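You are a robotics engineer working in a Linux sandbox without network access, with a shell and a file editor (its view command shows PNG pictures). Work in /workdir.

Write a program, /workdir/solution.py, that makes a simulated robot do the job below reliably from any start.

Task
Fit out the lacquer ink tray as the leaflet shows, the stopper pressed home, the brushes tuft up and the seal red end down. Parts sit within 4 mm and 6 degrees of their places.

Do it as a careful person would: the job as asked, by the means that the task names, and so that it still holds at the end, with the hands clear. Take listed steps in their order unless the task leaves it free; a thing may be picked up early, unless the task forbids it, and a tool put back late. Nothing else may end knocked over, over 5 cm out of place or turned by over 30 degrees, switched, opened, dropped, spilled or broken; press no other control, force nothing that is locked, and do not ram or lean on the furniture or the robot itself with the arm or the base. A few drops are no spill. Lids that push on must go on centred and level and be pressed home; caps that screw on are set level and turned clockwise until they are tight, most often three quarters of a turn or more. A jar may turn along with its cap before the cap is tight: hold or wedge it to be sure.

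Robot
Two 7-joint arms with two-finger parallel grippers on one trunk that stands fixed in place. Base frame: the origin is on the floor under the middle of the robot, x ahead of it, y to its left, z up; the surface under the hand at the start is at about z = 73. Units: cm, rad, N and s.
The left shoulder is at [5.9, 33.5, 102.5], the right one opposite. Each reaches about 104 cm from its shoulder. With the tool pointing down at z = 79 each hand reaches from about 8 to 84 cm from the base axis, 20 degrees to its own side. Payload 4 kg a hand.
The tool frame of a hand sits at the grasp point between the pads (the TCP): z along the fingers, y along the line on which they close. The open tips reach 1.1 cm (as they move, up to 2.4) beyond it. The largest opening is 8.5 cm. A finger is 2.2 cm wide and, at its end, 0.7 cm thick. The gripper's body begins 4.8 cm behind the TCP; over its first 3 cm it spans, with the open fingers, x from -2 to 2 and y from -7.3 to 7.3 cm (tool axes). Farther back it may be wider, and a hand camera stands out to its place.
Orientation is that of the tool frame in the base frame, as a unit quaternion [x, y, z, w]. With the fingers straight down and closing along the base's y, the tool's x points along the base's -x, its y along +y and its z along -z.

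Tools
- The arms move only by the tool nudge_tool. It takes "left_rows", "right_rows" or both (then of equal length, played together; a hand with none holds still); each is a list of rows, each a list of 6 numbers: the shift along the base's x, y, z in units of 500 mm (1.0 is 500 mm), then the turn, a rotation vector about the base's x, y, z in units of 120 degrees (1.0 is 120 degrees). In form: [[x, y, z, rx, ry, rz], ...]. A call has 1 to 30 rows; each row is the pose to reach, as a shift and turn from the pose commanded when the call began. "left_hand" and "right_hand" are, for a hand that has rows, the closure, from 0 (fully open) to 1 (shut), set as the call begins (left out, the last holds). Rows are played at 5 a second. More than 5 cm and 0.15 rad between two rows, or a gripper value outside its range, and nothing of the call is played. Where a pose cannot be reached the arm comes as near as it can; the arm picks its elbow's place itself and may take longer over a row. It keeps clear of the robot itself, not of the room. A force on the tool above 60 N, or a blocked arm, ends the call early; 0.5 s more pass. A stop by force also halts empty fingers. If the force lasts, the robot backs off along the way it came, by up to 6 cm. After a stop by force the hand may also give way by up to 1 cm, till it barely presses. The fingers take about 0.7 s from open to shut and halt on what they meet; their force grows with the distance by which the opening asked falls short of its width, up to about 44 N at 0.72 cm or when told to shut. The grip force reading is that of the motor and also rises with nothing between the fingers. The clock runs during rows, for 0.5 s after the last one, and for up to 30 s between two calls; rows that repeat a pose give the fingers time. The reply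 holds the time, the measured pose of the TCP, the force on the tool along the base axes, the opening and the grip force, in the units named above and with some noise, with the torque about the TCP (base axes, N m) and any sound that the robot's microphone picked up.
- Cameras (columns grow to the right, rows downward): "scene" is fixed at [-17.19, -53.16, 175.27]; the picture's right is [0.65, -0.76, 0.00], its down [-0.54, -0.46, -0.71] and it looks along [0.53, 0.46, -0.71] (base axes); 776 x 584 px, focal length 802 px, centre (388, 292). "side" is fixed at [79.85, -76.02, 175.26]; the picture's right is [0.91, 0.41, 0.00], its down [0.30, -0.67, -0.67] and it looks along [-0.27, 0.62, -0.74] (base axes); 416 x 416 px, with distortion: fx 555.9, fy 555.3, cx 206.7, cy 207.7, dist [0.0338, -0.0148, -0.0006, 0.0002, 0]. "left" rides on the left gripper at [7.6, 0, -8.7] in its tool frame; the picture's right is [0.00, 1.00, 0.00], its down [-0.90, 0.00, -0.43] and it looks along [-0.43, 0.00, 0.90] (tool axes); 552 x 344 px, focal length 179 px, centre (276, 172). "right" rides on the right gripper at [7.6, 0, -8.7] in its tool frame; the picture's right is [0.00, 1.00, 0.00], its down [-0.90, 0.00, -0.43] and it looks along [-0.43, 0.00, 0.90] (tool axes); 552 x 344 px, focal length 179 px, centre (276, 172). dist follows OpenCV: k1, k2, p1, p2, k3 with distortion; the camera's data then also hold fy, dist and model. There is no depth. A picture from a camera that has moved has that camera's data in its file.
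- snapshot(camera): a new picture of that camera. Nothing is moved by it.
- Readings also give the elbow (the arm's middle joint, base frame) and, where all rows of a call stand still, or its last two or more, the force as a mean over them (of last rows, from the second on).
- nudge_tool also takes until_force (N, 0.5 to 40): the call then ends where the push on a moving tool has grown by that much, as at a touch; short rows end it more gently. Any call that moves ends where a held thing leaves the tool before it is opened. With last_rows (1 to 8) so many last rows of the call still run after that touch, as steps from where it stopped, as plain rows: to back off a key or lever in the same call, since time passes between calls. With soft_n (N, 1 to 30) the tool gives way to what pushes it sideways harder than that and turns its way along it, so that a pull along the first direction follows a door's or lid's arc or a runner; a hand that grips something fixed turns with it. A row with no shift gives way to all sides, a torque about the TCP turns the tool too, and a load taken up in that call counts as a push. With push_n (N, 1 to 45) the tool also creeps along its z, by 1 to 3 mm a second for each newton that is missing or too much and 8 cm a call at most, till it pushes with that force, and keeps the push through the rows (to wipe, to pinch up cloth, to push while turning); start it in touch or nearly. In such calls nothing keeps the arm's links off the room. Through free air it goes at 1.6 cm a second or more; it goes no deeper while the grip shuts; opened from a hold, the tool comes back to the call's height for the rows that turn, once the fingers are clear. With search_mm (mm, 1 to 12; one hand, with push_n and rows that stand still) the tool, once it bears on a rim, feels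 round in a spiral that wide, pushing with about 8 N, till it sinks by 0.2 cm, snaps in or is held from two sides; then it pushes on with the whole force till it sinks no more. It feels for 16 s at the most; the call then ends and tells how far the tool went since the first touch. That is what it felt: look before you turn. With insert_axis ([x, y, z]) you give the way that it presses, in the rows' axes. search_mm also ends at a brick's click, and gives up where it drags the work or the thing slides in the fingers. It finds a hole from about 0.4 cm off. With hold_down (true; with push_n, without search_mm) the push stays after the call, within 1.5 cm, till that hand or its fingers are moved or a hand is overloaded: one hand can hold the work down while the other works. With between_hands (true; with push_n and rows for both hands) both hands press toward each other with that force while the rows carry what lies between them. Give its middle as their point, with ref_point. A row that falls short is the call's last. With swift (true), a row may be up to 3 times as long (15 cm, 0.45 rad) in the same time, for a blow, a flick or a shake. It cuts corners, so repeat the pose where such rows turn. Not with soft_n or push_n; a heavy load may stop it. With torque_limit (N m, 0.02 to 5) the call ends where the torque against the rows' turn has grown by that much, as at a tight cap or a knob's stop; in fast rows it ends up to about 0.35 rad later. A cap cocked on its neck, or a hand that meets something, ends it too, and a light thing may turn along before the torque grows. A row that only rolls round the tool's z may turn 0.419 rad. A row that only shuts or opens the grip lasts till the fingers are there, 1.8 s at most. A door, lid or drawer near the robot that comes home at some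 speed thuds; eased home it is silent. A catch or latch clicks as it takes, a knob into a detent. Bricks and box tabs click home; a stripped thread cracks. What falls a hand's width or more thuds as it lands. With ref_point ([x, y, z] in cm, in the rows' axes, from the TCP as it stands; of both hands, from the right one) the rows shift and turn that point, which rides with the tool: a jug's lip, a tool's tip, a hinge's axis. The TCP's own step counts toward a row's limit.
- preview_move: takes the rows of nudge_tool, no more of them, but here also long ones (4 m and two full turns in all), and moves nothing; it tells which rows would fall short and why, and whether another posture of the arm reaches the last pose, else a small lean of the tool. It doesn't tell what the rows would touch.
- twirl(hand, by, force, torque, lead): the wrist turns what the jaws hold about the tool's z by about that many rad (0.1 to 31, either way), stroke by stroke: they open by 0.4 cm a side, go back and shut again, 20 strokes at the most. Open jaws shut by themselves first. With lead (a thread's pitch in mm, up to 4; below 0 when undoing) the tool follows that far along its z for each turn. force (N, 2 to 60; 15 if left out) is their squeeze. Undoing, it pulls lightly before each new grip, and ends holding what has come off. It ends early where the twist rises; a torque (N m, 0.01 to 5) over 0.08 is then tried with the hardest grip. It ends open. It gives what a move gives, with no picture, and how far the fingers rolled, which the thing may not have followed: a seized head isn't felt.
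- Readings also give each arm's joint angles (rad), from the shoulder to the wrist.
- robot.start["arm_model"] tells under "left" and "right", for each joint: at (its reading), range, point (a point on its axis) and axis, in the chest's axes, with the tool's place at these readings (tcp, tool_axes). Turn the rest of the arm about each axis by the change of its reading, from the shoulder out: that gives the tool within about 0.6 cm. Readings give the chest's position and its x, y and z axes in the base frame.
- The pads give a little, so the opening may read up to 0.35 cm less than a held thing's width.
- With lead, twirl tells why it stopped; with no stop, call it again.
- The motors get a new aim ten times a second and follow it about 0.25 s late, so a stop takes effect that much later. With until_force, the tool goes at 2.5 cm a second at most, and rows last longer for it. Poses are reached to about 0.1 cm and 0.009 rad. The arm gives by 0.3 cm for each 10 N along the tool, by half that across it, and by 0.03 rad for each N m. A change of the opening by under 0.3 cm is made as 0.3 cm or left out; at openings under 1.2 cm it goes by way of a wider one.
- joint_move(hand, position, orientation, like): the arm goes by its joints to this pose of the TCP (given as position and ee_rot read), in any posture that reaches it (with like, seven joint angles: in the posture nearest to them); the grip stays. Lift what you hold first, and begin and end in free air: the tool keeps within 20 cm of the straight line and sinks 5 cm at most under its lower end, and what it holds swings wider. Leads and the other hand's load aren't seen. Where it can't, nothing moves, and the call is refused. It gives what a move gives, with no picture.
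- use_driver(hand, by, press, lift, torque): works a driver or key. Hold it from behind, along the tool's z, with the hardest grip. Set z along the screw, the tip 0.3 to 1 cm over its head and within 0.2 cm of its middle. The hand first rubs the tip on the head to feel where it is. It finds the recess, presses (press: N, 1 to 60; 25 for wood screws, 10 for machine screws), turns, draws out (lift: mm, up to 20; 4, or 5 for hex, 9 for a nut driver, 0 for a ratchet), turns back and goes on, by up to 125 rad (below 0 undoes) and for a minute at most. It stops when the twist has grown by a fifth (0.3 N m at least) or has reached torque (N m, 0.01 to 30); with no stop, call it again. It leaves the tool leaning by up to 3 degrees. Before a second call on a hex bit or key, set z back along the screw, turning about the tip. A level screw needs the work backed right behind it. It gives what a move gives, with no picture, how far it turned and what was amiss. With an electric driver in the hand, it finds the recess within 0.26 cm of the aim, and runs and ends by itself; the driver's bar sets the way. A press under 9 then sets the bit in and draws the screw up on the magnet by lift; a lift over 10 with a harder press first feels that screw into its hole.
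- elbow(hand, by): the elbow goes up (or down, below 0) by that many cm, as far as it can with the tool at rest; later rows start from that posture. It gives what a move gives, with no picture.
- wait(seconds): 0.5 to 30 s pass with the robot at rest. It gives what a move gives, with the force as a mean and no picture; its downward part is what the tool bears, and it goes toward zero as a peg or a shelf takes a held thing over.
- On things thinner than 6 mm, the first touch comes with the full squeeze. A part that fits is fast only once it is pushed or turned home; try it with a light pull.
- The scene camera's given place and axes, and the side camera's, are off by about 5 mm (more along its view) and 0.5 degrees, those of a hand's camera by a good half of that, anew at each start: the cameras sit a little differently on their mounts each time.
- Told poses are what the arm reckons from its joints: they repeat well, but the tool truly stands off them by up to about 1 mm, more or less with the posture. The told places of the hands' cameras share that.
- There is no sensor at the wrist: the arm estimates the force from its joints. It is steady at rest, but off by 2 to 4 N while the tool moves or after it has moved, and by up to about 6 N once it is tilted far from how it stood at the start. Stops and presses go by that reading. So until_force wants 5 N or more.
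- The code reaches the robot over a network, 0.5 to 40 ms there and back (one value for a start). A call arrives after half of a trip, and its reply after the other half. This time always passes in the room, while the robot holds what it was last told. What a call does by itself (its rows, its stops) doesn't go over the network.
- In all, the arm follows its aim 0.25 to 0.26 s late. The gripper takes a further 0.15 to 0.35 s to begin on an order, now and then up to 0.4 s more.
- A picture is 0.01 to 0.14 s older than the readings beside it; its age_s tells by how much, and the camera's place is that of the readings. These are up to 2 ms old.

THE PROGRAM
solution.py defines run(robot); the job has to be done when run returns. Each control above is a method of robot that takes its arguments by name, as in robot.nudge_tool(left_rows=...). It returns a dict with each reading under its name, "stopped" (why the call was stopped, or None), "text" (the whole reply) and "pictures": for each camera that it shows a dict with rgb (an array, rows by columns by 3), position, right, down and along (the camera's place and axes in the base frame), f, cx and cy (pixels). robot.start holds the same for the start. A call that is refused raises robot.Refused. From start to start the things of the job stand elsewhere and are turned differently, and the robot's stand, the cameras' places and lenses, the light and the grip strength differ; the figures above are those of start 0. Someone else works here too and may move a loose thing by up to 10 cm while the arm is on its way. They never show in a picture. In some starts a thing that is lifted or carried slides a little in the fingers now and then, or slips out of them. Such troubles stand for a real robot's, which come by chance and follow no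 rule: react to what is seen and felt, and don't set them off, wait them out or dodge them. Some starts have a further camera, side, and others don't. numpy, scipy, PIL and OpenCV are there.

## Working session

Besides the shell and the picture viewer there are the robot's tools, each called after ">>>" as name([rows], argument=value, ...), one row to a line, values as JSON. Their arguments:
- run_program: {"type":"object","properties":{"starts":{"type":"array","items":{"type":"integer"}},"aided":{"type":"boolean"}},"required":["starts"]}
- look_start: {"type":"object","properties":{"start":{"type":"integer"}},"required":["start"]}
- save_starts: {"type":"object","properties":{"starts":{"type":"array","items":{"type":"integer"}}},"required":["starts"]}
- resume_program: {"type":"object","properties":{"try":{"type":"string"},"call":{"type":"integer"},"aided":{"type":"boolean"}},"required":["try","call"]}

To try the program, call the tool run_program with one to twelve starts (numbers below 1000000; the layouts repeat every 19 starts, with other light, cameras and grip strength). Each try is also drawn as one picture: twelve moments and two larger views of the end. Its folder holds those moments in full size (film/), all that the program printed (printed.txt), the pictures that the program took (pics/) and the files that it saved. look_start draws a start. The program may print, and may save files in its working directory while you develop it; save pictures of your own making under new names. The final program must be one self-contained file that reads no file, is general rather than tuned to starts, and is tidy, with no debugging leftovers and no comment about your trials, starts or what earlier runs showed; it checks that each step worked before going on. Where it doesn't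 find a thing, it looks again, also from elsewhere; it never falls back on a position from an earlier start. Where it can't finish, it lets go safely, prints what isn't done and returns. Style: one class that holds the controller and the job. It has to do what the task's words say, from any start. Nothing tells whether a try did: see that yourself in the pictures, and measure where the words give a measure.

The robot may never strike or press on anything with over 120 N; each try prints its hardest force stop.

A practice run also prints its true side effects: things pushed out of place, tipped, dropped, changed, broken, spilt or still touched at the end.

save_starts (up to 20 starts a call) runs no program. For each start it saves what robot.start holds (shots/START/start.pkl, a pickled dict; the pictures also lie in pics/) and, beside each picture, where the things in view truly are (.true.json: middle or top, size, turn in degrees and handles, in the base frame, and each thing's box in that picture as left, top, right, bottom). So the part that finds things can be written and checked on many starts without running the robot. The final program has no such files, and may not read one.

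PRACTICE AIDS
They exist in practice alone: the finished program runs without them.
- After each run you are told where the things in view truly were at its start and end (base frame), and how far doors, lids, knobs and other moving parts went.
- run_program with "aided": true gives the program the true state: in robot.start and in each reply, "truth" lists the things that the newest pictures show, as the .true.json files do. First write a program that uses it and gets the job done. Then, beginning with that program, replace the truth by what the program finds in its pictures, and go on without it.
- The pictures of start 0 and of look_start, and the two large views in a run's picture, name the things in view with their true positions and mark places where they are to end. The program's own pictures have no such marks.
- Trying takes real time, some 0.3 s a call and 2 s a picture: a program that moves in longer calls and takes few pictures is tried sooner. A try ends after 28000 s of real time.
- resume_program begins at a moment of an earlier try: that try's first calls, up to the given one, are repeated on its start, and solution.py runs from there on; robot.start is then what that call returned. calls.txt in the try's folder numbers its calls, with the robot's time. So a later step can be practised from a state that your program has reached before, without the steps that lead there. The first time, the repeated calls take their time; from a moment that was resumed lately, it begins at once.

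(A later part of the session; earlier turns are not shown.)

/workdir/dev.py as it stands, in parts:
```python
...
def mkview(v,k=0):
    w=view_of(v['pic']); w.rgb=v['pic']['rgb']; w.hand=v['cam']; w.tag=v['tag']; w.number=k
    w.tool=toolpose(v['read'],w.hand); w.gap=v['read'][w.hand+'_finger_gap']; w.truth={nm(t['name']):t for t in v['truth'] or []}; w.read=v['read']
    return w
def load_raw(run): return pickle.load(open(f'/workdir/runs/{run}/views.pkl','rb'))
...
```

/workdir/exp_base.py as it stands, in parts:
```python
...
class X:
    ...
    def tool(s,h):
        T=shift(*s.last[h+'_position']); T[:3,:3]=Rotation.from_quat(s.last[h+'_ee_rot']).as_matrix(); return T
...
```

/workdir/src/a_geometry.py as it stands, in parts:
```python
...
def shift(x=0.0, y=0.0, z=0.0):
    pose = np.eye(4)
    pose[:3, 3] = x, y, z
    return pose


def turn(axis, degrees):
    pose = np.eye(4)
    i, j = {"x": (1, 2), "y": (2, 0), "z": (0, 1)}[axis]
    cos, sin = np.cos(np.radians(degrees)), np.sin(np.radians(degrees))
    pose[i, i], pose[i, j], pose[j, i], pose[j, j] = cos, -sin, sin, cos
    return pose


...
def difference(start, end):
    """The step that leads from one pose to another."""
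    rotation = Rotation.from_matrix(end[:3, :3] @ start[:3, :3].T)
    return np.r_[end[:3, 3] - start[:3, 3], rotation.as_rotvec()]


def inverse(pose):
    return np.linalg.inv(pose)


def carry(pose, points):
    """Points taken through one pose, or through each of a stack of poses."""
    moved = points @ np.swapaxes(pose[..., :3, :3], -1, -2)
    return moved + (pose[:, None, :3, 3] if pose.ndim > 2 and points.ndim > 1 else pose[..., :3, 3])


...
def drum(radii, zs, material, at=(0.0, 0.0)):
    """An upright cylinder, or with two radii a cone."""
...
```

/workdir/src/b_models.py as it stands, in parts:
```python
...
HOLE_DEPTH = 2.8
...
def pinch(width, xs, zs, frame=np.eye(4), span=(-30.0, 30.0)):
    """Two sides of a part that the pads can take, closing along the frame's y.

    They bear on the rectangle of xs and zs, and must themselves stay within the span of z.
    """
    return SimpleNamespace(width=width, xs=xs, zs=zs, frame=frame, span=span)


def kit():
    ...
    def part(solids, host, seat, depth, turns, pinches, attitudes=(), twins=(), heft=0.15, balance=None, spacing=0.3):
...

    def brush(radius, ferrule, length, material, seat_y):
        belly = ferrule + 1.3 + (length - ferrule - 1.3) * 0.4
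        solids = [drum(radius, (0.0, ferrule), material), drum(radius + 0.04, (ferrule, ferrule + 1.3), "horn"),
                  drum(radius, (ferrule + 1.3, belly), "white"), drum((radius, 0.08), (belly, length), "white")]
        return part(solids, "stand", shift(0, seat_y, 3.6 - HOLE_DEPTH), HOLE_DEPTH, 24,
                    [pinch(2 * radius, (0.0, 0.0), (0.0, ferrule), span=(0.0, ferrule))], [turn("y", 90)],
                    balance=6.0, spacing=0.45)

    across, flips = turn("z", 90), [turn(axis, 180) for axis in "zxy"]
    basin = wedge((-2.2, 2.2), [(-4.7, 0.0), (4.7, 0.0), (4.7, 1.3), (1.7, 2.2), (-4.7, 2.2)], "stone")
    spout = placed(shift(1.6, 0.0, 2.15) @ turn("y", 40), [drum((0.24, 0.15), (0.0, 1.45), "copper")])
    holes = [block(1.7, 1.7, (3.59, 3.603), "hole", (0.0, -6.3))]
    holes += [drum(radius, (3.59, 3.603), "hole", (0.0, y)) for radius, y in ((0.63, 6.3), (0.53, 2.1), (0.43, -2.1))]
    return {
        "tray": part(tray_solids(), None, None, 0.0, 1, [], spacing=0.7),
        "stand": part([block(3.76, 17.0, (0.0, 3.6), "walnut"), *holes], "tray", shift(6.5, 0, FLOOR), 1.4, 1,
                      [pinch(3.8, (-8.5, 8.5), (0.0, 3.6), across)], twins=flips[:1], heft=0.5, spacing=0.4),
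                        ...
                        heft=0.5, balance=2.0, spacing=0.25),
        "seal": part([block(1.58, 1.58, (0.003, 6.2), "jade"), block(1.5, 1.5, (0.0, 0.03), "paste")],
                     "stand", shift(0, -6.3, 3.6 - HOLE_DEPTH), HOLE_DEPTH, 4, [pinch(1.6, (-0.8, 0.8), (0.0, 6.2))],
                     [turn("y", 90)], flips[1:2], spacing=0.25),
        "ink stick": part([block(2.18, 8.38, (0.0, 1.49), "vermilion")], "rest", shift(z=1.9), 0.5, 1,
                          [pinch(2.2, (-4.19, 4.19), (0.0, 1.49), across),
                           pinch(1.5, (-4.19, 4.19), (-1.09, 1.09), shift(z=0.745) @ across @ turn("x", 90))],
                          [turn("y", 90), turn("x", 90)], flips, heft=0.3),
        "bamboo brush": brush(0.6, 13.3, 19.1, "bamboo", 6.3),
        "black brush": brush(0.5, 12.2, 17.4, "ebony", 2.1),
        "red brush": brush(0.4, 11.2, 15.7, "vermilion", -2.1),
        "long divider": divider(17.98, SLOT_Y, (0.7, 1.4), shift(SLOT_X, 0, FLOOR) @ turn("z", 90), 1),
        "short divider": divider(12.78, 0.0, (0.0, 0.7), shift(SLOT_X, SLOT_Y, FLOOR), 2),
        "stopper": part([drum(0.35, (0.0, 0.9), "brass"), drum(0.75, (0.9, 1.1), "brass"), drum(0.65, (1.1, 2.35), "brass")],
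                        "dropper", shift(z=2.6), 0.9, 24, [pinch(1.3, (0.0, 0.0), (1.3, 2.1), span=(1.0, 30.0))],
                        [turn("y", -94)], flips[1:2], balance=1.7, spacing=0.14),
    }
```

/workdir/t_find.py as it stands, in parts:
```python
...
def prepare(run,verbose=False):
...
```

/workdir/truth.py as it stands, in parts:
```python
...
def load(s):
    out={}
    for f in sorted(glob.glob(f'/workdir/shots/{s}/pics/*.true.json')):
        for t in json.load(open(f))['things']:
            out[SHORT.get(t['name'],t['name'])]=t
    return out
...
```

```bash
cd /workdir && cat src/f_job.py dev.py t_find.py truth.py t_ev.py mont.py; cat exp_base.py
```

```text
# ------------------------------------------------------------------------------------- the job

class InkTrayJob:
    """Drives the robot, keeps track of where everything is, and works through the leaflet."""

    def __init__(self, robot):
        self.robot, self.reading = robot, robot.start
        self.parts = kit()
        self.mounts = {hand: np.eye(4) for hand in SIDE}
        self.board_colours = {hand: np.array(BOARD_COLOUR) for hand in SIDE}
        self.views, self.survey_views, self.count = [], [], 0
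        self.poses, self.since, self.done = {}, {}, []
        self.board, self.ground, self.base = None, None, np.full(RELIEF_SHAPE, TABLE_HEIGHT + BOARD, np.float32)
        self.hand, self.held, self.hold = None, None, None

    # ---- what is where

    def lay_board(self, pose):
        """Notes the board's pose, and the heights of all that is fixed."""
        self.board = pose
        self.ground = relief_of(placed(pose, ground_solids() + fixture_solids()))
        self.base = relief_of(placed(pose, ground_solids() + [RACK_BASE]))

    def relief(self, without=None):
        solids = [solid for name, pose in self.poses.items() if name not in (without, self.held)
                  for solid in placed(pose, self.parts[name].solids)]
        return relief_of(solids, self.base if self.ground is None else self.ground)

    def floors(self, name):
        """The lowest and the highest surface on which the thing might lie."""
        tray = placed(self.poses["tray"], self.parts["tray"].solids[:1]) if name != "tray" else []
        high = self.base if name == "tray" else np.maximum(self.relief(without=name), self.base)
        return widened(relief_of(tray, self.base), -0.3), widened(high, 0.2)

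    def sights(self, name, views):
        """What these views tell about one thing, with all others drawn where they are known to be."""
        sights = []
        for view in views:
            scene = {"gripper": (view.tool, gripper_solids(view.gap)[:9])}
            if self.board is not None:
                scene["board"] = self.board, ground_solids() + fixture_solids()
            scene.update({other: (pose, self.parts[other].solids) for other, pose in self.poses.items()
                          if other != name and self.since[other] <= view.number})
            for key, (pose, solids) in scene.items():
                relative = inverse(view.pose) @ pose
                if key not in view.layers or not np.allclose(view.layers[key][0], relative, atol=(0.003, 0.003, 0.003, 0.08)):
                    view.layers[key] = relative, render(view, placed(pose, solids))
            sights.append(sight_of(view, [view.layers[key][1] for key in scene], self.parts[name],
                                   self.board_colours[view.hand]))
        return sights

    def recent(self, name):
        """The views taken since the thing last moved."""
        return [view for view in self.views if view.number >= self.since.get(name, 0)]

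    def find(self, name, views, area):
        """Searches an area in these views for a thing. Returns its likeliest pose and how well that fits."""
        part, sights, floors = self.parts[name], self.sights(name, views), self.floors(name)
        trials = []
        for attitude in part.attitudes:
            spin = len(part.symmetries) > 4 and attitude[2, 2] > 0.9
            yaws = [0] if spin else np.arange(0, 360, 6 if part.size[:2].max() > 12 or attitude[2, 2] < 0.1 else 12)
            trials += seeds(sights, part, [turn("z", yaw) @ laid(part, attitude) for yaw in yaws], floors[0], area,
                            3 if trials else 6)
        for count, rounds, keep in ((2, 3, 3), (3, 6, 1)):
            trials = [polish(clearest(sights, part, pose, count), part, pose, leeway(part, 2 / rounds), floors, rounds=rounds)
                      for pose in trials]
            trials = sorted(trials, key=lambda pose: -merit(judge(clearest(sights, part, pose, 4), part, pose)))[:keep]
        pose = trials[0]
        return self.settle(name, clearest(sights, part, pose, 5), pose, floors)

    def settle(self, name, sights, pose, floors):
        """Fits a roughly known pose exactly, level on its support unless the pictures speak against that."""
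        part = self.parts[name]
        free = align(sights, part, pose, springs([0.2] * 3 + [3] * 3), (3, 2, 2))
        level = levelled(part, free)
        gaps = [headroom(floor, carry(level, part.edges.points)) for floor in floors]
        level = align(sights, part, shift(z=-min(gaps, key=abs)) @ level, springs([0.3, 0.3, 0.03, 0.1, 0.1, 4]), (3, 2, 2))
        totals = [judge(sights, part, each) for each in (free, level)]
        choice = int(merit(totals[1]) > merit(totals[0]) - 0.04 * totals[0][1:4:2].sum())
        return (free, level)[choice], quality(totals[choice])
import pickle,time,sys,glob,os
os.environ.setdefault('OMP_NUM_THREADS','1'); os.environ.setdefault('OPENBLAS_NUM_THREADS','1')
from truth import SHORT,load as load_truth
from mont import mont
for f in sorted(glob.glob('/workdir/src/*.py')): exec(compile(open(f).read(),f,'exec'))
cv2.setNumThreads(1)
np.set_printoptions(precision=2,suppress=True,linewidth=200)
NAME={'short':'short divider','long':'long divider','stone':'inkstone','stick':'ink stick','bamboo':'bamboo brush','black':'black brush','red':'red brush','ink tray':'tray'}
def nm(n): n=SHORT.get(n,n); return NAME.get(n,n)
def toolpose(r,h):
    T=shift(*r[h+'_position']); T[:3,:3]=Rotation.from_quat(r[h+'_ee_rot']).as_matrix(); return T
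def mkview(v,k=0):
    w=view_of(v['pic']); w.rgb=v['pic']['rgb']; w.hand=v['cam']; w.tag=v['tag']; w.number=k
    w.tool=toolpose(v['read'],w.hand); w.gap=v['read'][w.hand+'_finger_gap']; w.truth={nm(t['name']):t for t in v['truth'] or []}; w.read=v['read']
    return w
def load_raw(run): return pickle.load(open(f'/workdir/runs/{run}/views.pkl','rb'))
def load_views(run): return [mkview(v,k) for k,v in enumerate(load_raw(run)['views'])]
def tpose(t): return shift(t['centre'][0],t['centre'][1],t['foot_top_z'][0])@turn('z',t['yaw'])
def overlay(w,items,box=None,s=4,gain=0.7,pad=12):
    P=[]
    for model,pose in items:
        sh=outline(model,pose,w.pose[:3,3]); P.append(project(w,carry(pose,model.edges.points[sh]))[0])
    P=np.vstack(P)
    if box is None:
        lo=np.clip(P.min(0)-pad,0,[540,330]).astype(int); hi=np.clip(P.max(0)+pad,lo+8,[552,344]).astype(int); box=(*lo,*hi)
    im=w.rgb[box[1]:box[3],box[0]:box[2],::-1]
    if s>20: s=s/max(im.shape[:2])
    im=cv2.resize((255*(im/255.)**gain).astype(np.uint8),None,fx=s,fy=s,interpolation=cv2.INTER_CUBIC)
    for p in (P-box[:2]+0.5)*s-0.5:
        if abs(p).max()<5000: cv2.circle(im,(int(round(p[0])),int(round(p[1]))),1,(0,255,0),-1)
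    return im
from dev import *
class R: start={}
def err(part,pose,t):
    c=carry(pose,part.middle)-t['centre']; yaw=np.degrees(np.arctan2(pose[1,0],pose[0,0])); tilt=np.degrees(np.arccos(pose[2,2]))
    per=360/len(part.symmetries); dy=(yaw-t['yaw']+per/2)%per-per/2 if per>20 else 0
    return '%s dyaw %6.1f tilt %5.1f/%3d'%(c,dy,tilt,t['tilt'])
def prepare(run,verbose=False):
    V=[w for w in load_views(run) if w.tag in('survey','cal')]; J=InkTrayJob(R); T={}
    for w in V: T.update(w.truth)
    S=[w for w in V if w.tag=='survey']; t0=time.time()
    pose,q=J.find('tray',[S[3],S[7]],((25,80),(-35,35)))
    if verbose>1: print('tray',err(J.parts['tray'],pose,T['tray']),round(q,2),round(time.time()-t0,1))
    J.poses['tray']=pose; J.since['tray']=0; J.lay_board(pose)
    for h in SIDE:
        W=[w for w in V if w.hand==h]; s=J.sights('tray',W)
        ref=np.median(np.vstack([w.colours[::2,::2][x.expected==1] for w,x in zip(W[:4],s)]),0)
        J.board_colours[h]=ref
        for w in W: w.features=None
        p,m=calibrate(J.sights('tray',[W[i] for i in (3,4,5,6,7)]),J.parts['tray'],pose)
        if verbose>1: print(h,ref,p[:3,3]-T['tray']['centre'],difference(np.eye(4),m)*[1,1,1,57,57,57],round(time.time()-t0,1))
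        for w in W: w.pose=w.told@m
    J.poses['tray']=p; J.lay_board(p); J.views=V
    return J,V,T
if __name__=='__main__':
  Q={}
  for run in sys.argv[1:]:
    print('==',run); J,V,T=prepare(run,True); c=J.board[:3,3]; ims=[]
    U=[w for w in V if w.tag=='survey']+[w for w in V if w.tag=='cal'][::5]
    for n in list(J.parts)[1:]:
        t0=time.time(); pose,q=J.find(n,U,((c[0]-20,c[0]+28),(c[1]-40,c[1]+40))); J.poses[n]=pose; J.since[n]=0
        e=carry(pose,J.parts[n].middle)-T[n]['centre']; tilt=np.degrees(np.arccos(pose[2,2])); Q.setdefault(n,[]).append(round(q,2))
        if np.abs(e).max()>0.3 or abs(tilt-T[n]['tilt'])>3 or q<0.3 or abs(float(err(J.parts[n],pose,T[n]).split('dyaw')[1].split()[0]))%177>6 and n!='dropper': print('%-14s'%n,err(J.parts[n],pose,T[n]),'q %.2f t %.1f'%(q,time.time()-t0))
  for n in Q: print('%-14s'%n,np.array(Q[n]))
import json,glob,numpy as np
SHORT={'short divider':'short','long divider':'long','purple inkstone':'stone','ink stick rest':'rest','vermilion ink stick':'stick','copper water dropper':'dropper','seal paste pot':'pot','blue porcelain lid':'lid','walnut brush stand':'stand','bamboo writing brush':'bamboo','black writing brush':'black','red writing brush':'red','green stone seal':'seal','brass stopper':'stopper','lacquer ink tray':'tray','ink kit board':'board'}
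def load(s):
    out={}
    for f in sorted(glob.glob(f'/workdir/shots/{s}/pics/*.true.json')):
        for t in json.load(open(f))['things']:
            out[SHORT.get(t['name'],t['name'])]=t
    return out
if __name__=='__main__':
    for s in range(19):
        T=load(s); c=np.array(T['tray']['centre']) if 'tray' in T else np.array(T['board']['centre'])-[4,0,0]
        print(s,c[:2],' '.join('%s(%.0f,%.0f,%d%s)'%(n[:5],*(np.array(t['centre'])-c)[:2],t['yaw'],'/%d'%t['tilt'] if t['tilt']>2 else '') for n,t in T.items() if n not in('tray','board','bamboo','black','red')))
from t_find import *
ims=[];labs=[]
def crop(w,c,r=8):
    px,d=project(w,np.array(c)); R=int(r*w.focal/d); x,y=px.astype(int); return np.s_[max(y-R,0):y+R,max(x-R,0):x+R],R
for a in sys.argv[1:]:
    s,n=a.split(':'); n=nm(n); J,V,T=prepare('005_start'+s); P=J.parts[n]
    S=clearest(J.sights(n,[w for w in V if w.tag=='survey']),P,shift(*T[n]['centre']),2)
    for x in S:
        win,R=crop(x.view,T[n]['centre'],max(P.size.max()*.7,2.5)); ev=np.max(list(x.evidence.values()),0)
        for im in (x.view.rgb[win][:,:,::-1],cv2.cvtColor(np.uint8((ev[win]+2)*63),cv2.COLOR_GRAY2BGR)):
            ims.append(cv2.resize(im,None,fx=110/R,fy=110/R,interpolation=cv2.INTER_CUBIC)); labs.append(a)
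mont(ims,'v/a.png',cols=8,scale=1,labels=labs)
import cv2,numpy as np,sys
def mont(files,out,cols=2,scale=1.5,crop=None,rot=False,labels=None):
    ims=[]
    for k,f in enumerate(files):
        im=cv2.imread(f) if isinstance(f,str) else f
        if crop: im=im[crop[1]:crop[3],crop[0]:crop[2]]
        if rot: im=im[::-1,::-1]
        im=cv2.resize(np.ascontiguousarray(im),None,fx=scale,fy=scale,interpolation=cv2.INTER_CUBIC)
        lab=labels[k] if labels else (f.split('/')[-1] if isinstance(f,str) else str(k))
        cv2.putText(im,lab,(5,18),0,0.55,(0,255,255),1,cv2.LINE_AA)
        ims.append(im)
    h=max(i.shape[0] for i in ims); w=max(i.shape[1] for i in ims)
    ims=[np.pad(i,((0,h-i.shape[0]),(0,w-i.shape[1]),(0,0))) for i in ims]
    while len(ims)%cols: ims.append(ims[0]*0)
    cv2.imwrite(out,np.vstack([np.hstack(ims[i:i+cols]) for i in range(0,len(ims),cols)]))
import pickle
SHORT={'short divider':'short','long divider':'long','purple inkstone':'stone','ink stick rest':'rest','vermilion ink stick':'stick','copper water dropper':'dropper','seal paste pot':'pot','blue porcelain lid':'lid','walnut brush stand':'stand','bamboo writing brush':'bamboo','black writing brush':'black','red writing brush':'red','green stone seal':'seal','brass stopper':'stopper','lacquer ink tray':'tray','ink kit board':'board'}
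np.set_printoptions(precision=2,suppress=True,linewidth=200)
def tipz(gap): return 1.1+np.sqrt(5.71**2-(gap/2-0.49)**2)-4.3
class X:
    def __init__(s,robot):
        s.r=robot; s.last=robot.start; s.views=[]; s.tr={}; s.log=open('log.txt','w'); s.take(robot.start)
        s.aim={h:s.tool(h) for h in SIDE}
    def p(s,*a): print(*a,file=s.log,flush=True)
    def take(s,r):
        for t in r.get('truth') or []: s.tr[SHORT.get(t['name'],t['name'])]=t
        if 'left_position' in r: s.last=r
        return r
    def tool(s,h):
        T=shift(*s.last[h+'_position']); T[:3,:3]=Rotation.from_quat(s.last[h+'_ee_rot']).as_matrix(); return T
    def rep(s,what,h,T):
        d=difference(T,s.tool(h))
        s.p(what,h,'t',s.last['t'],T[:3,3],'err',d[:3],np.round(d[3:]*1000),'F',s.last[h+'_force'],'gap',s.last[h+'_finger_gap'],s.last[h+'_finger_force'],s.last['stopped'])
    def jump(s,h,T):
        J,c=postures(h,T); q=J[c.argmin()]
        try:
            s.take(s.r.joint_move(hand=h,position=T[:3,3].tolist(),orientation=Rotation.from_matrix(T[:3,:3]).as_quat().tolist(),like=q.tolist()))
        except s.r.Refused as e:
            s.p('REFUSED',e,c.min()); return False
        s.aim[h]=T.copy(); s.rep('jump',h,T); s.p('   q',q,np.array(s.last[h+'_joint angles']),round(c.min(),2)); return True
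    def move(s,h,T,step=2.0,gap=None,hold=1,**kw):
        d=difference(s.aim[h],T)
        n=int(min(28,max(1,np.ceil(np.linalg.norm(d[:3])/step),np.ceil(np.linalg.norm(d[3:])/0.12))))
        rows=[(d*min(k,n)/n/([50]*3+[np.radians(120)]*3)).tolist() for k in range(1,n+1+hold)]
        if gap is not None: kw[h+'_hand']=float(np.clip(1-gap/8.52,0,1))
        s.take(s.r.nudge_tool(**{h+'_rows':rows},**kw)); s.rep('move',h,T)
        s.aim[h]=s.tool(h) if s.last['stopped'] or np.linalg.norm(difference(T,s.tool(h))[:3])>0.6 else T.copy()
        return s.last
    def grip(s,h,gap): return s.move(h,s.aim[h],gap=gap,hold=4)
    def snap(s,cam,tag=''):
        r=s.take(s.r.snapshot(camera=cam))
        s.views.append(dict(cam=cam,tag=tag,pic=r['pictures'][cam],truth=r.get('truth'),read={k:v for k,v in s.last.items() if k not in('pictures','truth','text')}))
    def save(s):
        pickle.dump(dict(views=s.views,start=s.r.start),open('views.pkl','wb'))
def top(x,y,z,yaw,pitch=0): return shift(x,y,z)@turn('z',yaw)@turn('y',-pitch)@DOWN
def best(h,cands): return min(cands,key=lambda T:postures(h,T)[1].min())
```

View /workdir/start0/pics/000_scene.png

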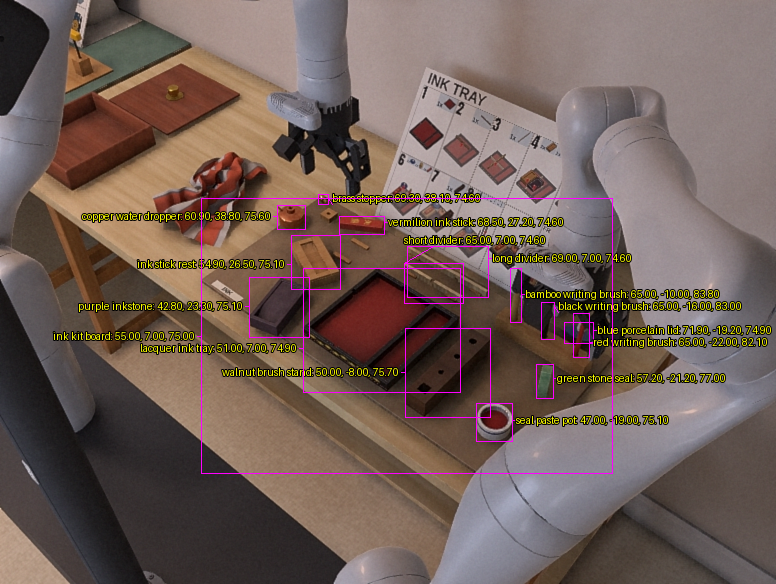

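```bash
cd /workdir && python - <<'E'
import re
p='src/b_models.py'; s=open(p).read()
old=s[s.index("    def brush("):s.index("    across, flips")]
new='''    def brush(radius, ferrule, belly, length, material, seat_y):
        solids = [drum(radius, (0.0, ferrule), material), drum(radius, (ferrule, ferrule + 1.5), "horn"),
                  drum(radius, (ferrule + 1.5, belly), "white"), drum((radius, 0.08), (belly, length), "white")]
        return part(solids, "stand", shift(0, seat_y, 3.6 - HOLE_DEPTH), HOLE_DEPTH, 24,
                    [pinch(2 * radius, (0.0, 0.0), (0.0, ferrule), span=(0.0, ferrule))], [turn("y", 90)],
                    balance=6.0, spacing=0.45)

'''
s=s.replace(old,new)
s=s.replace('brush(0.6, 13.3, 19.1,','brush(0.6, 13.5, 16.7, 19.1,').replace('brush(0.5, 12.2, 17.4,','brush(0.5, 12.4, 14.9, 17.4,').replace('brush(0.4, 11.2, 15.7,','brush(0.4, 11.45, 13.85, 15.7,')
open(p,'w').write(s)
E
(python t_find.py 005_start{0..4} > o1.txt 2>&1 &) ; python t_find.py 005_start{5..9} > o2.txt 2>&1; sleep 8; cat o1.txt o2.txt
```

```text
== 005_start0
seal           [-0.01  0.03  0.02] dyaw   -6.4 tilt   0.0/  0 q 0.59 t 2.2
long divider   [-0.12  0.04  0.5 ] dyaw   -0.0 tilt   0.0/  0 q 0.64 t 1.9
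stopper        [0.15 0.57 0.07] dyaw    0.0 tilt  86.0/ 94 q 0.47 t 1.4
== 005_start1
lid            [ 0.16 -0.14 -0.09] dyaw    0.0 tilt   3.1/  0 q 0.74 t 1.3
seal           [ 0.4  -0.06  0.12] dyaw   -3.8 tilt   3.7/  0 q 0.63 t 2.9
stopper        [0.31 0.05 0.11] dyaw    0.0 tilt  73.7/ 94 q 0.41 t 1.5
== 005_start2
stand          [25.63 30.14 25.74] dyaw  155.0 tilt   6.4/  0 q 0.00 t 3.7
inkstone       [ 49.12 -19.44   2.15] dyaw   38.2 tilt  24.2/  0 q 0.58 t 2.8
rest           [ 17.91 -52.73   2.23] dyaw   87.7 tilt  92.9/  0 q 0.25 t 3.2
pot            [23.67 11.3   1.58] dyaw    0.0 tilt  99.1/  0 q 0.33 t 2.9
lid            [19.46 11.66  1.76] dyaw    0.0 tilt  35.2/  0 q 0.38 t 1.2
dropper        [ 20.78 -39.63   0.04] dyaw   51.5 tilt   0.0/  0 q 0.38 t 2.5
ink stick      [ -0.68 -45.41   1.73] dyaw   18.6 tilt  17.1/ 11 q 0.51 t 2.2
long divider   [ 19.65 -32.     1.19] dyaw   48.6 tilt  25.5/  0 q 0.39 t 1.6
short divider  [  6.18 -33.53   0.9 ] dyaw  -88.7 tilt  98.0/  0 q 0.36 t 1.4
stopper        [  2.63 -45.12   1.05] dyaw    0.0 tilt   1.7/ 94 q 0.30 t 1.1
== 005_start3
stand          [-0.01  0.36  0.  ] dyaw   -0.5 tilt   0.0/  0 q 0.66 t 2.6
inkstone       [ 0.22  0.36 -0.01] dyaw   -0.4 tilt   0.1/  0 q 0.76 t 1.6
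pot            [ 0.12  0.15 -0.11] dyaw    0.0 tilt  19.1/ 16 q 0.57 t 1.9
lid            [-0.01  0.33  0.15] dyaw    0.0 tilt  21.4/ 21 q 0.71 t 1.1
dropper        [ 0.31 -0.04  0.13] dyaw -175.5 tilt  15.5/ 16 q 0.62 t 2.3
long divider   [ 0.54 -0.02  0.55] dyaw -179.3 tilt  20.4/  0 q 0.69 t 2.8
short divider  [0.26 0.01 0.46] dyaw    0.3 tilt   6.6/  0 q 0.73 t 1.9
stopper        [ 0.78 -0.22  0.25] dyaw    0.0 tilt  43.2/ 94 q 0.39 t 1.4
== 005_start4
long divider   [ 1.44 -0.44 -0.39] dyaw   -0.3 tilt  90.0/  0 q 0.60 t 1.7
short divider  [-0.07  0.07  0.57] dyaw    0.1 tilt   0.0/  0 q 0.54 t 1.4
stopper        [-0.39 -0.36  0.47] dyaw    0.0 tilt   0.0/ 94 q 0.36 t 1.1
stand          [0.8  0.78 0.   0.66 0.82]
inkstone       [0.8  0.78 0.58 0.76 0.81]
rest           [0.79 0.72 0.25 0.66 0.68]
pot            [0.78 0.8  0.33 0.57 0.79]
lid            [0.68 0.74 0.38 0.71 0.83]
dropper        [0.71 0.7  0.38 0.62 0.62]
seal           [0.59 0.63 0.62 0.67 0.67]
ink stick      [0.67 0.67 0.51 0.63 0.67]
bamboo brush   [0.66 0.68 0.68 0.65 0.66]
black brush    [0.64 0.64 0.55 0.54 0.64]
red brush      [0.64 0.62 0.67 0.56 0.66]
long divider   [0.64 0.72 0.39 0.69 0.6 ]
short divider  [0.73 0.75 0.36 0.73 0.54]
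stopper        [0.47 0.41 0.3  0.39 0.36]
== 005_start5
short divider  [ -0.76 -22.08  -0.19] dyaw  -88.7 tilt  90.0/  7 q 0.47 t 1.6
stopper        [-0.26 -0.11  0.23] dyaw    0.0 tilt  58.0/ 94 q 0.42 t 1.6
== 005_start6
== 005_start7
stand          [-46.49  83.46  25.42] dyaw   31.7 tilt   6.8/  0 q 0.00 t 3.2
inkstone       [-0.44 -0.25 -0.02] dyaw    0.4 tilt   0.1/  0 q 0.75 t 1.5
rest           [-0.47 -0.27 -0.05] dyaw    0.0 tilt   0.0/  0 q 0.50 t 1.6
pot            [-24.76  46.83   1.04] dyaw    0.0 tilt  49.0/  0 q 0.33 t 2.7
lid            [-37.44 101.09  25.96] dyaw    0.0 tilt  10.1/  0 q 0.00 t 1.4
dropper        [-51.37  53.91  26.17] dyaw  113.3 tilt   9.0/  0 q 0.00 t 3.5
seal           [-43.43  93.86  24.84] dyaw   34.9 tilt   7.6/  0 q 0.00 t 2.6
ink stick      [-14.34  24.41   0.51] dyaw    5.5 tilt 101.2/ 13 q 0.51 t 3.0
bamboo brush   [-61.96  85.95  23.08] dyaw    0.0 tilt   2.7/  0 q 0.00 t 4.2
black brush    [-24.53  35.59  -8.9 ] dyaw    0.0 tilt  89.1/  0 q 0.38 t 3.8
red brush      [-61.95  97.94  23.12] dyaw    0.0 tilt   3.3/  0 q 0.00 t 1.8
long divider   [-17.91  33.41  -0.46] dyaw   90.4 tilt  90.0/  0 q 0.36 t 2.0
short divider  [-7.14 57.62  0.13] dyaw   21.4 tilt  90.0/  0 q 0.24 t 1.7
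stopper        [-49.66  45.12  21.87] dyaw    0.0 tilt  11.4/ 94 q 0.00 t 1.4
== 005_start8
ink stick      [-16.91  20.56  -0.76] dyaw -171.2 tilt  65.5/  7 q 0.53 t 1.9
long divider   [ 0.16 -0.05 -0.12] dyaw   -0.1 tilt  29.5/  0 q 0.76 t 1.6
stopper        [-0.48  0.2   0.09] dyaw    0.0 tilt  54.4/ 94 q 0.43 t 1.3
== 005_start9
stopper        [-0.14 -0.91  0.25] dyaw    0.0 tilt 101.1/ 94 q 0.40 t 1.1
stand          [0.77 0.81 0.   0.81 0.84]
inkstone       [0.73 0.8  0.75 0.8  0.76]
rest           [0.72 0.74 0.5  0.76 0.73]
pot            [0.81 0.8  0.33 0.8  0.62]
lid            [0.79 0.81 0.   0.81 0.82]
dropper        [0.63 0.69 0.   0.65 0.67]
seal           [0.53 0.48 0.   0.67 0.69]
ink stick      [0.66 0.65 0.51 0.53 0.67]
bamboo brush   [0.71 0.69 0.   0.69 0.7 ]
black brush    [0.68 0.67 0.38 0.7  0.61]
red brush      [0.67 0.65 0.   0.71 0.65]
long divider   [0.74 0.79 0.36 0.76 0.76]
short divider  [0.47 0.76 0.24 0.74 0.75]
stopper        [0.42 0.45 0.   0.43 0.4 ]
```

```bash
cd /workdir && cat > t_c.py <<'E'
from t_find import *
for s in sys.argv[1:]:
    print(s); prepare('005_start'+s,2)
E
(python t_c.py 2 3 4 > o1.txt &); python t_c.py 7 0 1; sleep 3; cat o1.txt; python - <<'E'
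from truth import *
for s in range(19):
    T=load(s); print(s,T['tray']['yaw'] if 'tray' in T else None, T['board']['yaw'],T['board']['centre'])
E
```

```text
7
tray [-28.13  28.63   1.31] dyaw   88.8 tilt   7.1/  0 0.0 3.3
left [-0.74  0.24  0.25] [-28.12  28.68  -1.  ] [ 0.02 -0.05  0.14  0.07  0.07 -0.31] 4.6
right [-0.81  0.23  0.24] [-28.05  28.76  -1.  ] [-0.   -0.03  0.06  0.11 -0.1  -0.04] 6.0
0
tray [-0.24  0.11 -0.07] dyaw    0.3 tilt   0.1/  0 0.34 2.4
left [-1.27  0.21  0.19] [ 0.03  0.06 -1.  ] [-0.24  0.25  0.08 -0.14  0.2   0.16] 3.8
right [-1.06  0.22  0.17] [-0.07 -0.03 -1.  ] [ 0.22 -0.1   0.21  0.06 -0.23 -0.14] 5.4
1
tray [-0.06 -0.34  0.07] dyaw   -0.2 tilt   1.0/  0 0.33 2.2
left [-1.34  0.24  0.2 ] [-0.    0.04 -1.  ] [ 0.27 -0.13  0.2  -0.14  0.2   0.01] 3.6
right [-1.2   0.27  0.2 ] [ 0.13 -0.   -1.01] [ 0.03  0.19 -0.44 -0.03 -0.05  0.15] 5.1
2
tray [ 34.84 -25.48   5.41] dyaw  115.0 tilt  26.7/  0 0.28 2.4
left [-1.39  0.24  0.19] [ 34.42 -25.07  -1.  ] [ 0.01 -0.06  0.12 -0.01 -0.03  0.07] 3.9
right [-0.95  0.25  0.39] [ 34.39 -25.21  -1.01] [-0.01 -0.08  0.11  0.04 -0.13  0.17] 5.4
3
tray [ 0.02 -0.12  0.11] dyaw    0.1 tilt   0.0/  0 0.4 2.1
left [-1.2  0.3  0.3] [ 0.28 -0.02 -1.01] [ 0.12  0.12 -0.15 -0.28 -0.02 -0.21] 3.6
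right [-1.03  0.25  0.29] [ 0.26  0.16 -1.  ] [ 0.44 -0.04  0.28 -0.14 -0.17  0.28] 5.0
4
tray [-0.23 -0.09 -0.19] dyaw   -0.0 tilt   0.0/  0 0.37 2.6
left [-1.04  0.27  0.23] [ 0.03  0.01 -1.  ] [ 0.09  0.3  -0.14 -0.14 -0.03 -0.07] 4.2
right [-0.94  0.27  0.25] [ 0.    0.03 -1.  ] [-0.05  0.13 -0.28 -0.01  0.19  0.02] 5.7
0 -90.0 -90.0 [55.0, 7.0, 75.0]
1 -90.0 -90.0 [50.0, 2.0, 75.0]
2 -90.0 -90.0 [50.0, 2.0, 75.0]
3 -90.0 -90.0 [50.0, -13.0, 75.0]
4 None -90.0 [45.0, -8.0, 75.0]
5 -90.0 -90.0 [60.0, 2.0, 75.0]
6 -90.0 -90.0 [55.0, 2.0, 75.0]
7 -90.0 -90.0 [65.0, -8.0, 75.0]
8 -90.0 -90.0 [65.0, -8.0, 75.0]
9 -90.0 -90.0 [55.0, -3.0, 75.0]
10 -90.0 -90.0 [50.0, 2.0, 75.0]
11 -90.0 -90.0 [45.0, -3.0, 75.0]
12 -90.0 -90.0 [50.0, 2.0, 75.0]
13 -90.0 -90.0 [60.0, -3.0, 75.0]
14 -90.0 -90.0 [50.0, 2.0, 75.0]
15 -90.0 -90.0 [60.0, 7.0, 75.0]
16 -90.0 -90.0 [55.0, 2.0, 75.0]
17 -90.0 -90.0 [50.0, -13.0, 75.0]
18 -90.0 -90.0 [60.0, 2.0, 75.0]
```

```bash
cd /workdir && cat start0/pics/000_left.json; echo; python - <<'E'
from dev import *
r=load_raw('007_start18'); v=r['views'][3]
print({k:(x if k!='rgb' else x.shape) for k,x in v['pic'].items()}); print(v['read']); print(v['truth'][:2])
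for v in r['views'][:12]:
    w=mkview(v); print(np.round(difference(np.eye(4),inverse(w.tool)@w.told),4).tolist())
E
sed -n 1,12p runs/007_start18/calls.txt | cut -c1-260; grep -h -i "stopped\|left the tool" runs/008*/log.txt | head -5; grep -h -o "[0-9] [a-z][a-z ]\{12,\}.*" runs/00[678]*/log.txt | cut -c3-150 | sed 's/[0-9.]\+/N/g' | sort | uniq -c | sort -rn | head -12
```

```text
{"position": [43.88, 17.56, 109.31], "right": [-0.0005, 1.0, 0.0006], "down": [0.903, 0.0002, 0.4295], "along": [0.4295, 0.0007, -0.903], "f": 179.0, "cx": 276.0, "cy": 172.0, "age_s": 0.029}
{'position': array([56.06, -2.54, 91.74]), 'right': array([-1., -0.,  0.]), 'down': array([-0.  ,  0.9 ,  0.43]), 'along': array([-0.  ,  0.43, -0.9 ]), 'f': 179.0, 'cx': 276.0, 'cy': 172.0, 'age_s': 0.016, 'rgb': (344, 552, 3)}
{'stopped': None, 't': 10.0, 'left_position': [56.03, 5.01, 83.05], 'left_ee_rot': [0.708, -0.706, -0.001, 0.001], 'left_force': [0.5, 0.1, -1.4], 'left_ft_torque': [-0.04, 0.01, 0.01], 'left_finger_gap': 8.52, 'left_finger_force': 0.0, 'left_joint angles': [0.475, 0.829, -0.061, 1.314, 0.052, 1.0, 1.025], 'left_elbow': [33.79, 19.29, 130.99], 'right_position': [33.03, -37.98, 104.02], 'right_ee_rot': [0.499, 0.866, 0.001, 0.002], 'right_force': [-0.3, 0.6, 0.7], 'right_ft_torque': [-0.1, -0.14, 0.11], 'right_finger_gap': 8.52, 'right_finger_force': 0.1, 'right_joint angles': [-1.682, 0.314, -1.805, 1.913, 0.316, 1.312, 1.88], 'right_elbow': [3.3, -45.2, 142.69], "left joints allow a turn about the tool's z of": [2.618, -4.712], 'chest position': [0.03, -0.0, 102.48], 'chest axes': [[1.0, 0.0, 0.0], [0.0, 1.0, 0.0], [0.0, 0.0, 1.0]]}
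[{'name': 'short divider', 'centre': [70.0, 2.0, 74.6], 'size': [12.8, 0.6, 1.4], 'yaw': -90.0, 'tilt': 0, 'foot_top_z': [73.9, 75.3]}, {'name': 'long divider', 'centre': [74.0, 2.0, 74.6], 'size': [18.0, 0.6, 1.4], 'yaw': -90.0, 'tilt': 0, 'foot_top_z': [73.9, 75.3]}]
[7.6598, 0.0706, -8.69, -0.349, -0.3489, 1.5431]
[7.6126, -0.068, -8.6254, -0.3484, -0.348, 1.5416]
[7.6624, 0.0707, -8.6953, -0.3488, -0.3485, 1.5431]
[7.55, 0.0159, -8.69, -0.3478, -0.3501, 1.5434]
[7.6224, -0.0577, -8.6976, -0.349, -0.3494, 1.5425]
[7.5682, 0.0317, -8.7032, -0.3487, -0.3488, 1.5408]
[7.6111, 0.06, -8.7257, -0.3483, -0.3474, 1.5416]
[7.6774, 0.0674, -8.6945, -0.3481, -0.3492, 1.5418]
[7.5423, -0.0023, -8.6993, -0.349, -0.3481, 1.542]
[7.6245, -0.0902, -8.6796, -0.3498, -0.3486, 1.5417]
[7.5256, 0.0074, -8.6813, -0.3472, -0.3473, 1.541]
[7.6855, -0.0009, -8.6918, -0.3472, -0.3483, 1.543]
1 0.1 s snapshot
2 0.1 s snapshot
3 3.0 s joint_move
4 4.9 s joint_move
5 6.4 s nudge_tool
6 6.5 s snapshot
7 10.0 s nudge_tool
8 10.0 s snapshot
9 13.2 s nudge_tool
10 13.2 s snapshot
11 16.8 s nudge_tool
12 16.8 s snapshot
move left t 13.4 [48.5   4.4  77.21] err [ 0.01 -0.04  0.33] [ 3. -0. -3.] F [-0.5, 0.5, 2.3] gap 0.59 36.5 stopped in row 6 (left hand): the force on the tool changed by as much as was asked; the commanded pose now lies on the row's line, as far along as the tool got
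move left t 17.5 [48.38  4.4  77.21] err [0.01 0.05 0.34] [ 3. -0. -3.] F [0.5, 1.0, 1.3] gap 0.59 36.9 stopped in row 6 (left hand): the force on the tool changed by as much as was asked; the commanded pose now lies on the row's line, as far along as the tool got
move left t 21.0 [48.6   4.25 77.21] err [-0.09  0.04  1.63] [-6.  3.  4.] F [-0.2, 1.2, 1.1] gap 0.59 36.3 stopped in row 5 (left hand): the force on the tool changed by as much as was asked; the commanded pose now lies on the row's line, as far along as the tool got
move left t 29.4 [48.5   4.4  77.21] err [0.   0.   0.32] [ 7. -1. -7.] F [-0.7, 2.1, 1.9] gap 0.59 36.7 stopped in row 6 (left hand): the force on the tool changed by as much as was asked; the commanded pose now lies on the row's line, as far along as the tool got
move left t 33.5 [48.5   4.4  77.21] err [ 0.   -0.02  0.3 ] [ 1. -7.  6.] F [-0.1, 1.0, 1.5] gap 0.59 37.4 stopped in row 6 (left hand): the force on the tool changed by as much as was asked; the commanded pose now lies on the row's line, as far along as the tool got
     85 stopped in row N (left hand): the force on the tool changed by as much as was asked; the commanded pose now lies on the row's line, as far along as 
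      7 stopped in row N (right hand): the force on the tool changed by as much as was asked; the commanded pose now lies on the row's line, as far along a
      7 stopped in row N (left hand): the force on the tool changed by as much as was asked; the commanded pose now lies on the row's line, as far along as
      2 stopped in row N (left hand): the held thing left the tool; the commanded pose is now the measured one
```

```bash
cd /workdir && python - <<'E'
from dev import *
np.set_printoptions(precision=3)
for run in ['007_start18','005_start1']:
  r=load_raw(run); print(run)
  for v in r['views'][:20]:
    w=mkview(v); print(v['tag'],w.hand,w.tool[:3,3],w.told[:3,3]-carry(w.tool,np.array([7.61,0,-8.69])), v['read']['chest position'], v['pic']['position'].tolist())
print(r['start'].keys())
E
```

```text
007_start18
 left [ 44.57  11.5  109.91] [-0.05  0.07  0.  ] [0.03, -0.0, 102.48] [36.91, 11.54, 118.6]
 right [ 44.93 -30.63 107.06] [-0.003 -0.068 -0.065] [0.03, -0.0, 102.48] [37.3, -30.7, 115.67]
cal left [58.96  2.06 85.01] [-0.053  0.07   0.005] [0.03, -0.0, 102.48] [51.28, 2.1, 93.69]
cal left [56.03  5.01 83.05] [-0.016  0.06   0.   ] [0.03, -0.0, 102.48] [56.06, -2.54, 91.74]
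cal left [52.98  2.01 85.02] [0.022 0.055 0.007] [0.03, -0.0, 102.48] [60.5, 0.78, 93.72]
cal left [56.04  5.   84.06] [-0.024  0.049 -0.002] [0.03, -0.0, 102.48] [55.3, 0.94, 94.83]
cal left [54.    1.95 83.02] [-0.013  0.06   0.033] [0.03, -0.0, 102.48] [43.86, 2.01, 88.61]
stone left [49.62 19.82 82.5 ] [-0.067  0.067  0.005] [0.03, -0.0, 102.48] [41.96, 19.87, 91.21]
stone left [45.59 22.85 82.49] [0.002 0.068 0.009] [0.03, -0.0, 102.48] [45.58, 15.32, 91.2]
stone left [42.57 19.78 82.54] [ 0.03   0.086 -0.01 ] [0.03, -0.0, 102.48] [50.06, 18.55, 91.25]
stone left [45.61 27.82 83.  ] [-0.007  0.084 -0.008] [0.03, -0.0, 102.48] [45.56, 20.27, 91.66]
stone left [45.59 16.79 82.49] [-0.001  0.075  0.002] [0.03, -0.0, 102.48] [45.6, 24.5, 91.16]
dropper_pre left [66.96 30.47 81.3 ] [-0.033  0.108 -0.04 ] [0.03, -0.0, 102.48] [61.63, 36.01, 89.97]
dropper_held left [ 66.97  30.46 100.01] [-0.034  0.125 -0.01 ] [0.03, -0.0, 102.48] [61.63, 36.04, 108.69]
dropper_0 right [35.99  0.01 97.96] [-0.015 -0.06  -0.01 ] [0.03, -0.0, 102.48] [36.01, -8.74, 105.56]
dropper_90 right [35.99 -0.01 97.96] [-0.015 -0.05  -0.01 ] [0.03, -0.0, 102.48] [36.01, -8.75, 105.56]
dropper_under right [ 36.    -0.62 102.31] [ 0.001 -0.054  0.039] [0.03, -0.0, 102.48] [35.99, -11.77, 105.56]
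stick_pre left [66.77 22.43 79.41] [-0.01   0.076  0.013] [0.03, -0.0, 102.48] [73.48, 26.06, 88.12]
stick_held left [ 66.78  22.36 100.06] [ 0.     0.086 -0.007] [0.03, -0.0, 102.48] [73.5, 26.0, 108.75]
stick_0 right [35.93 -2.03 98.05] [ 0.01  -0.065 -0.033] [0.03, -0.0, 102.48] [35.99, -10.8, 105.61]
005_start1
survey left [45.94 30.   97.96] [ 0.023  0.07  -0.035] [0.01, 0.0, 102.49] [38.37, 30.07, 106.63]
survey left [61.04 29.99 98.03] [ 0.023  0.03  -0.015] [0.01, 0.0, 102.49] [53.47, 30.02, 106.72]
survey left [61.03 13.98 98.06] [ 0.003  0.045 -0.035] [0.01, 0.0, 102.49] [53.44, 14.04, 106.73]
survey left [45.93 12.04 97.95] [ 0.057  0.077 -0.015] [0.01, 0.0, 102.49] [38.36, 12.1, 106.61]
cal left [49.05  1.99 84.99] [ 0.047  0.057 -0.005] [0.01, 0.0, 102.49] [41.47, 2.03, 93.66]
cal left [45.96  4.98 85.05] [ 0.058  0.04  -0.03 ] [0.01, 0.0, 102.49] [45.99, -2.59, 93.71]
cal left [43.02  2.04 85.94] [0.08  0.05  0.017] [0.01, 0.0, 102.49] [50.6, 0.82, 94.65]
cal left [46.02  4.95 84.02] [0.028 0.018 0.057] [0.01, 0.0, 102.49] [45.26, 0.85, 94.84]
cal left [44.02  2.   82.98] [0.037 0.077 0.013] [0.01, 0.0, 102.49] [33.93, 2.03, 88.55]
survey right [ 46.   -26.01  98.  ] [-0.047 -0.04  -0.045] [0.01, 0.0, 102.49] [38.36, -26.08, 106.66]
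survey right [ 60.97 -26.01  97.93] [-0.05  -0.055 -0.02 ] [0.01, 0.0, 102.49] [53.31, -26.0, 106.6]
survey right [ 61.02 -10.06  98.03] [-0.075 -0.042 -0.05 ] [0.01, 0.0, 102.49] [53.37, -10.2, 106.7]
survey right [46.   -7.99 98.05] [-0.06  -0.058 -0.02 ] [0.01, 0.0, 102.49] [38.33, -8.0, 106.72]
cal right [48.97  2.03 84.96] [-0.05  -0.068 -0.05 ] [0.01, 0.0, 102.49] [41.31, 2.01, 93.6]
cal right [46.05 -1.02 85.02] [-0.025 -0.032 -0.029] [0.01, 0.0, 102.49] [45.97, 6.57, 93.67]
cal right [43.02  2.02 86.01] [-0.008 -0.037 -0.039] [0.01, 0.0, 102.49] [50.51, 3.29, 94.66]
cal right [45.98 -1.01 84.05] [-0.058 -0.005 -0.037] [0.01, 0.0, 102.49] [45.21, 3.08, 94.79]
cal right [43.96  2.02 82.95] [-0.05  -0.043 -0.063] [0.01, 0.0, 102.49] [33.76, 1.93, 88.4]
dict_keys(['stopped', 'text', 't', 'left_position', 'left_ee_rot', 'left_force', 'left_ft_torque', 'left_finger_gap', 'left_finger_force', 'left_joint angles', 'left_elbow', 'right_position', 'right_ee_rot', 'right_force', 'right_ft_torque', 'right_finger_gap', 'right_finger_force', 'right_joint angles', 'right_elbow', 'chest position', 'chest axes', 'truth', 'pictures', 'arm_model'])
```

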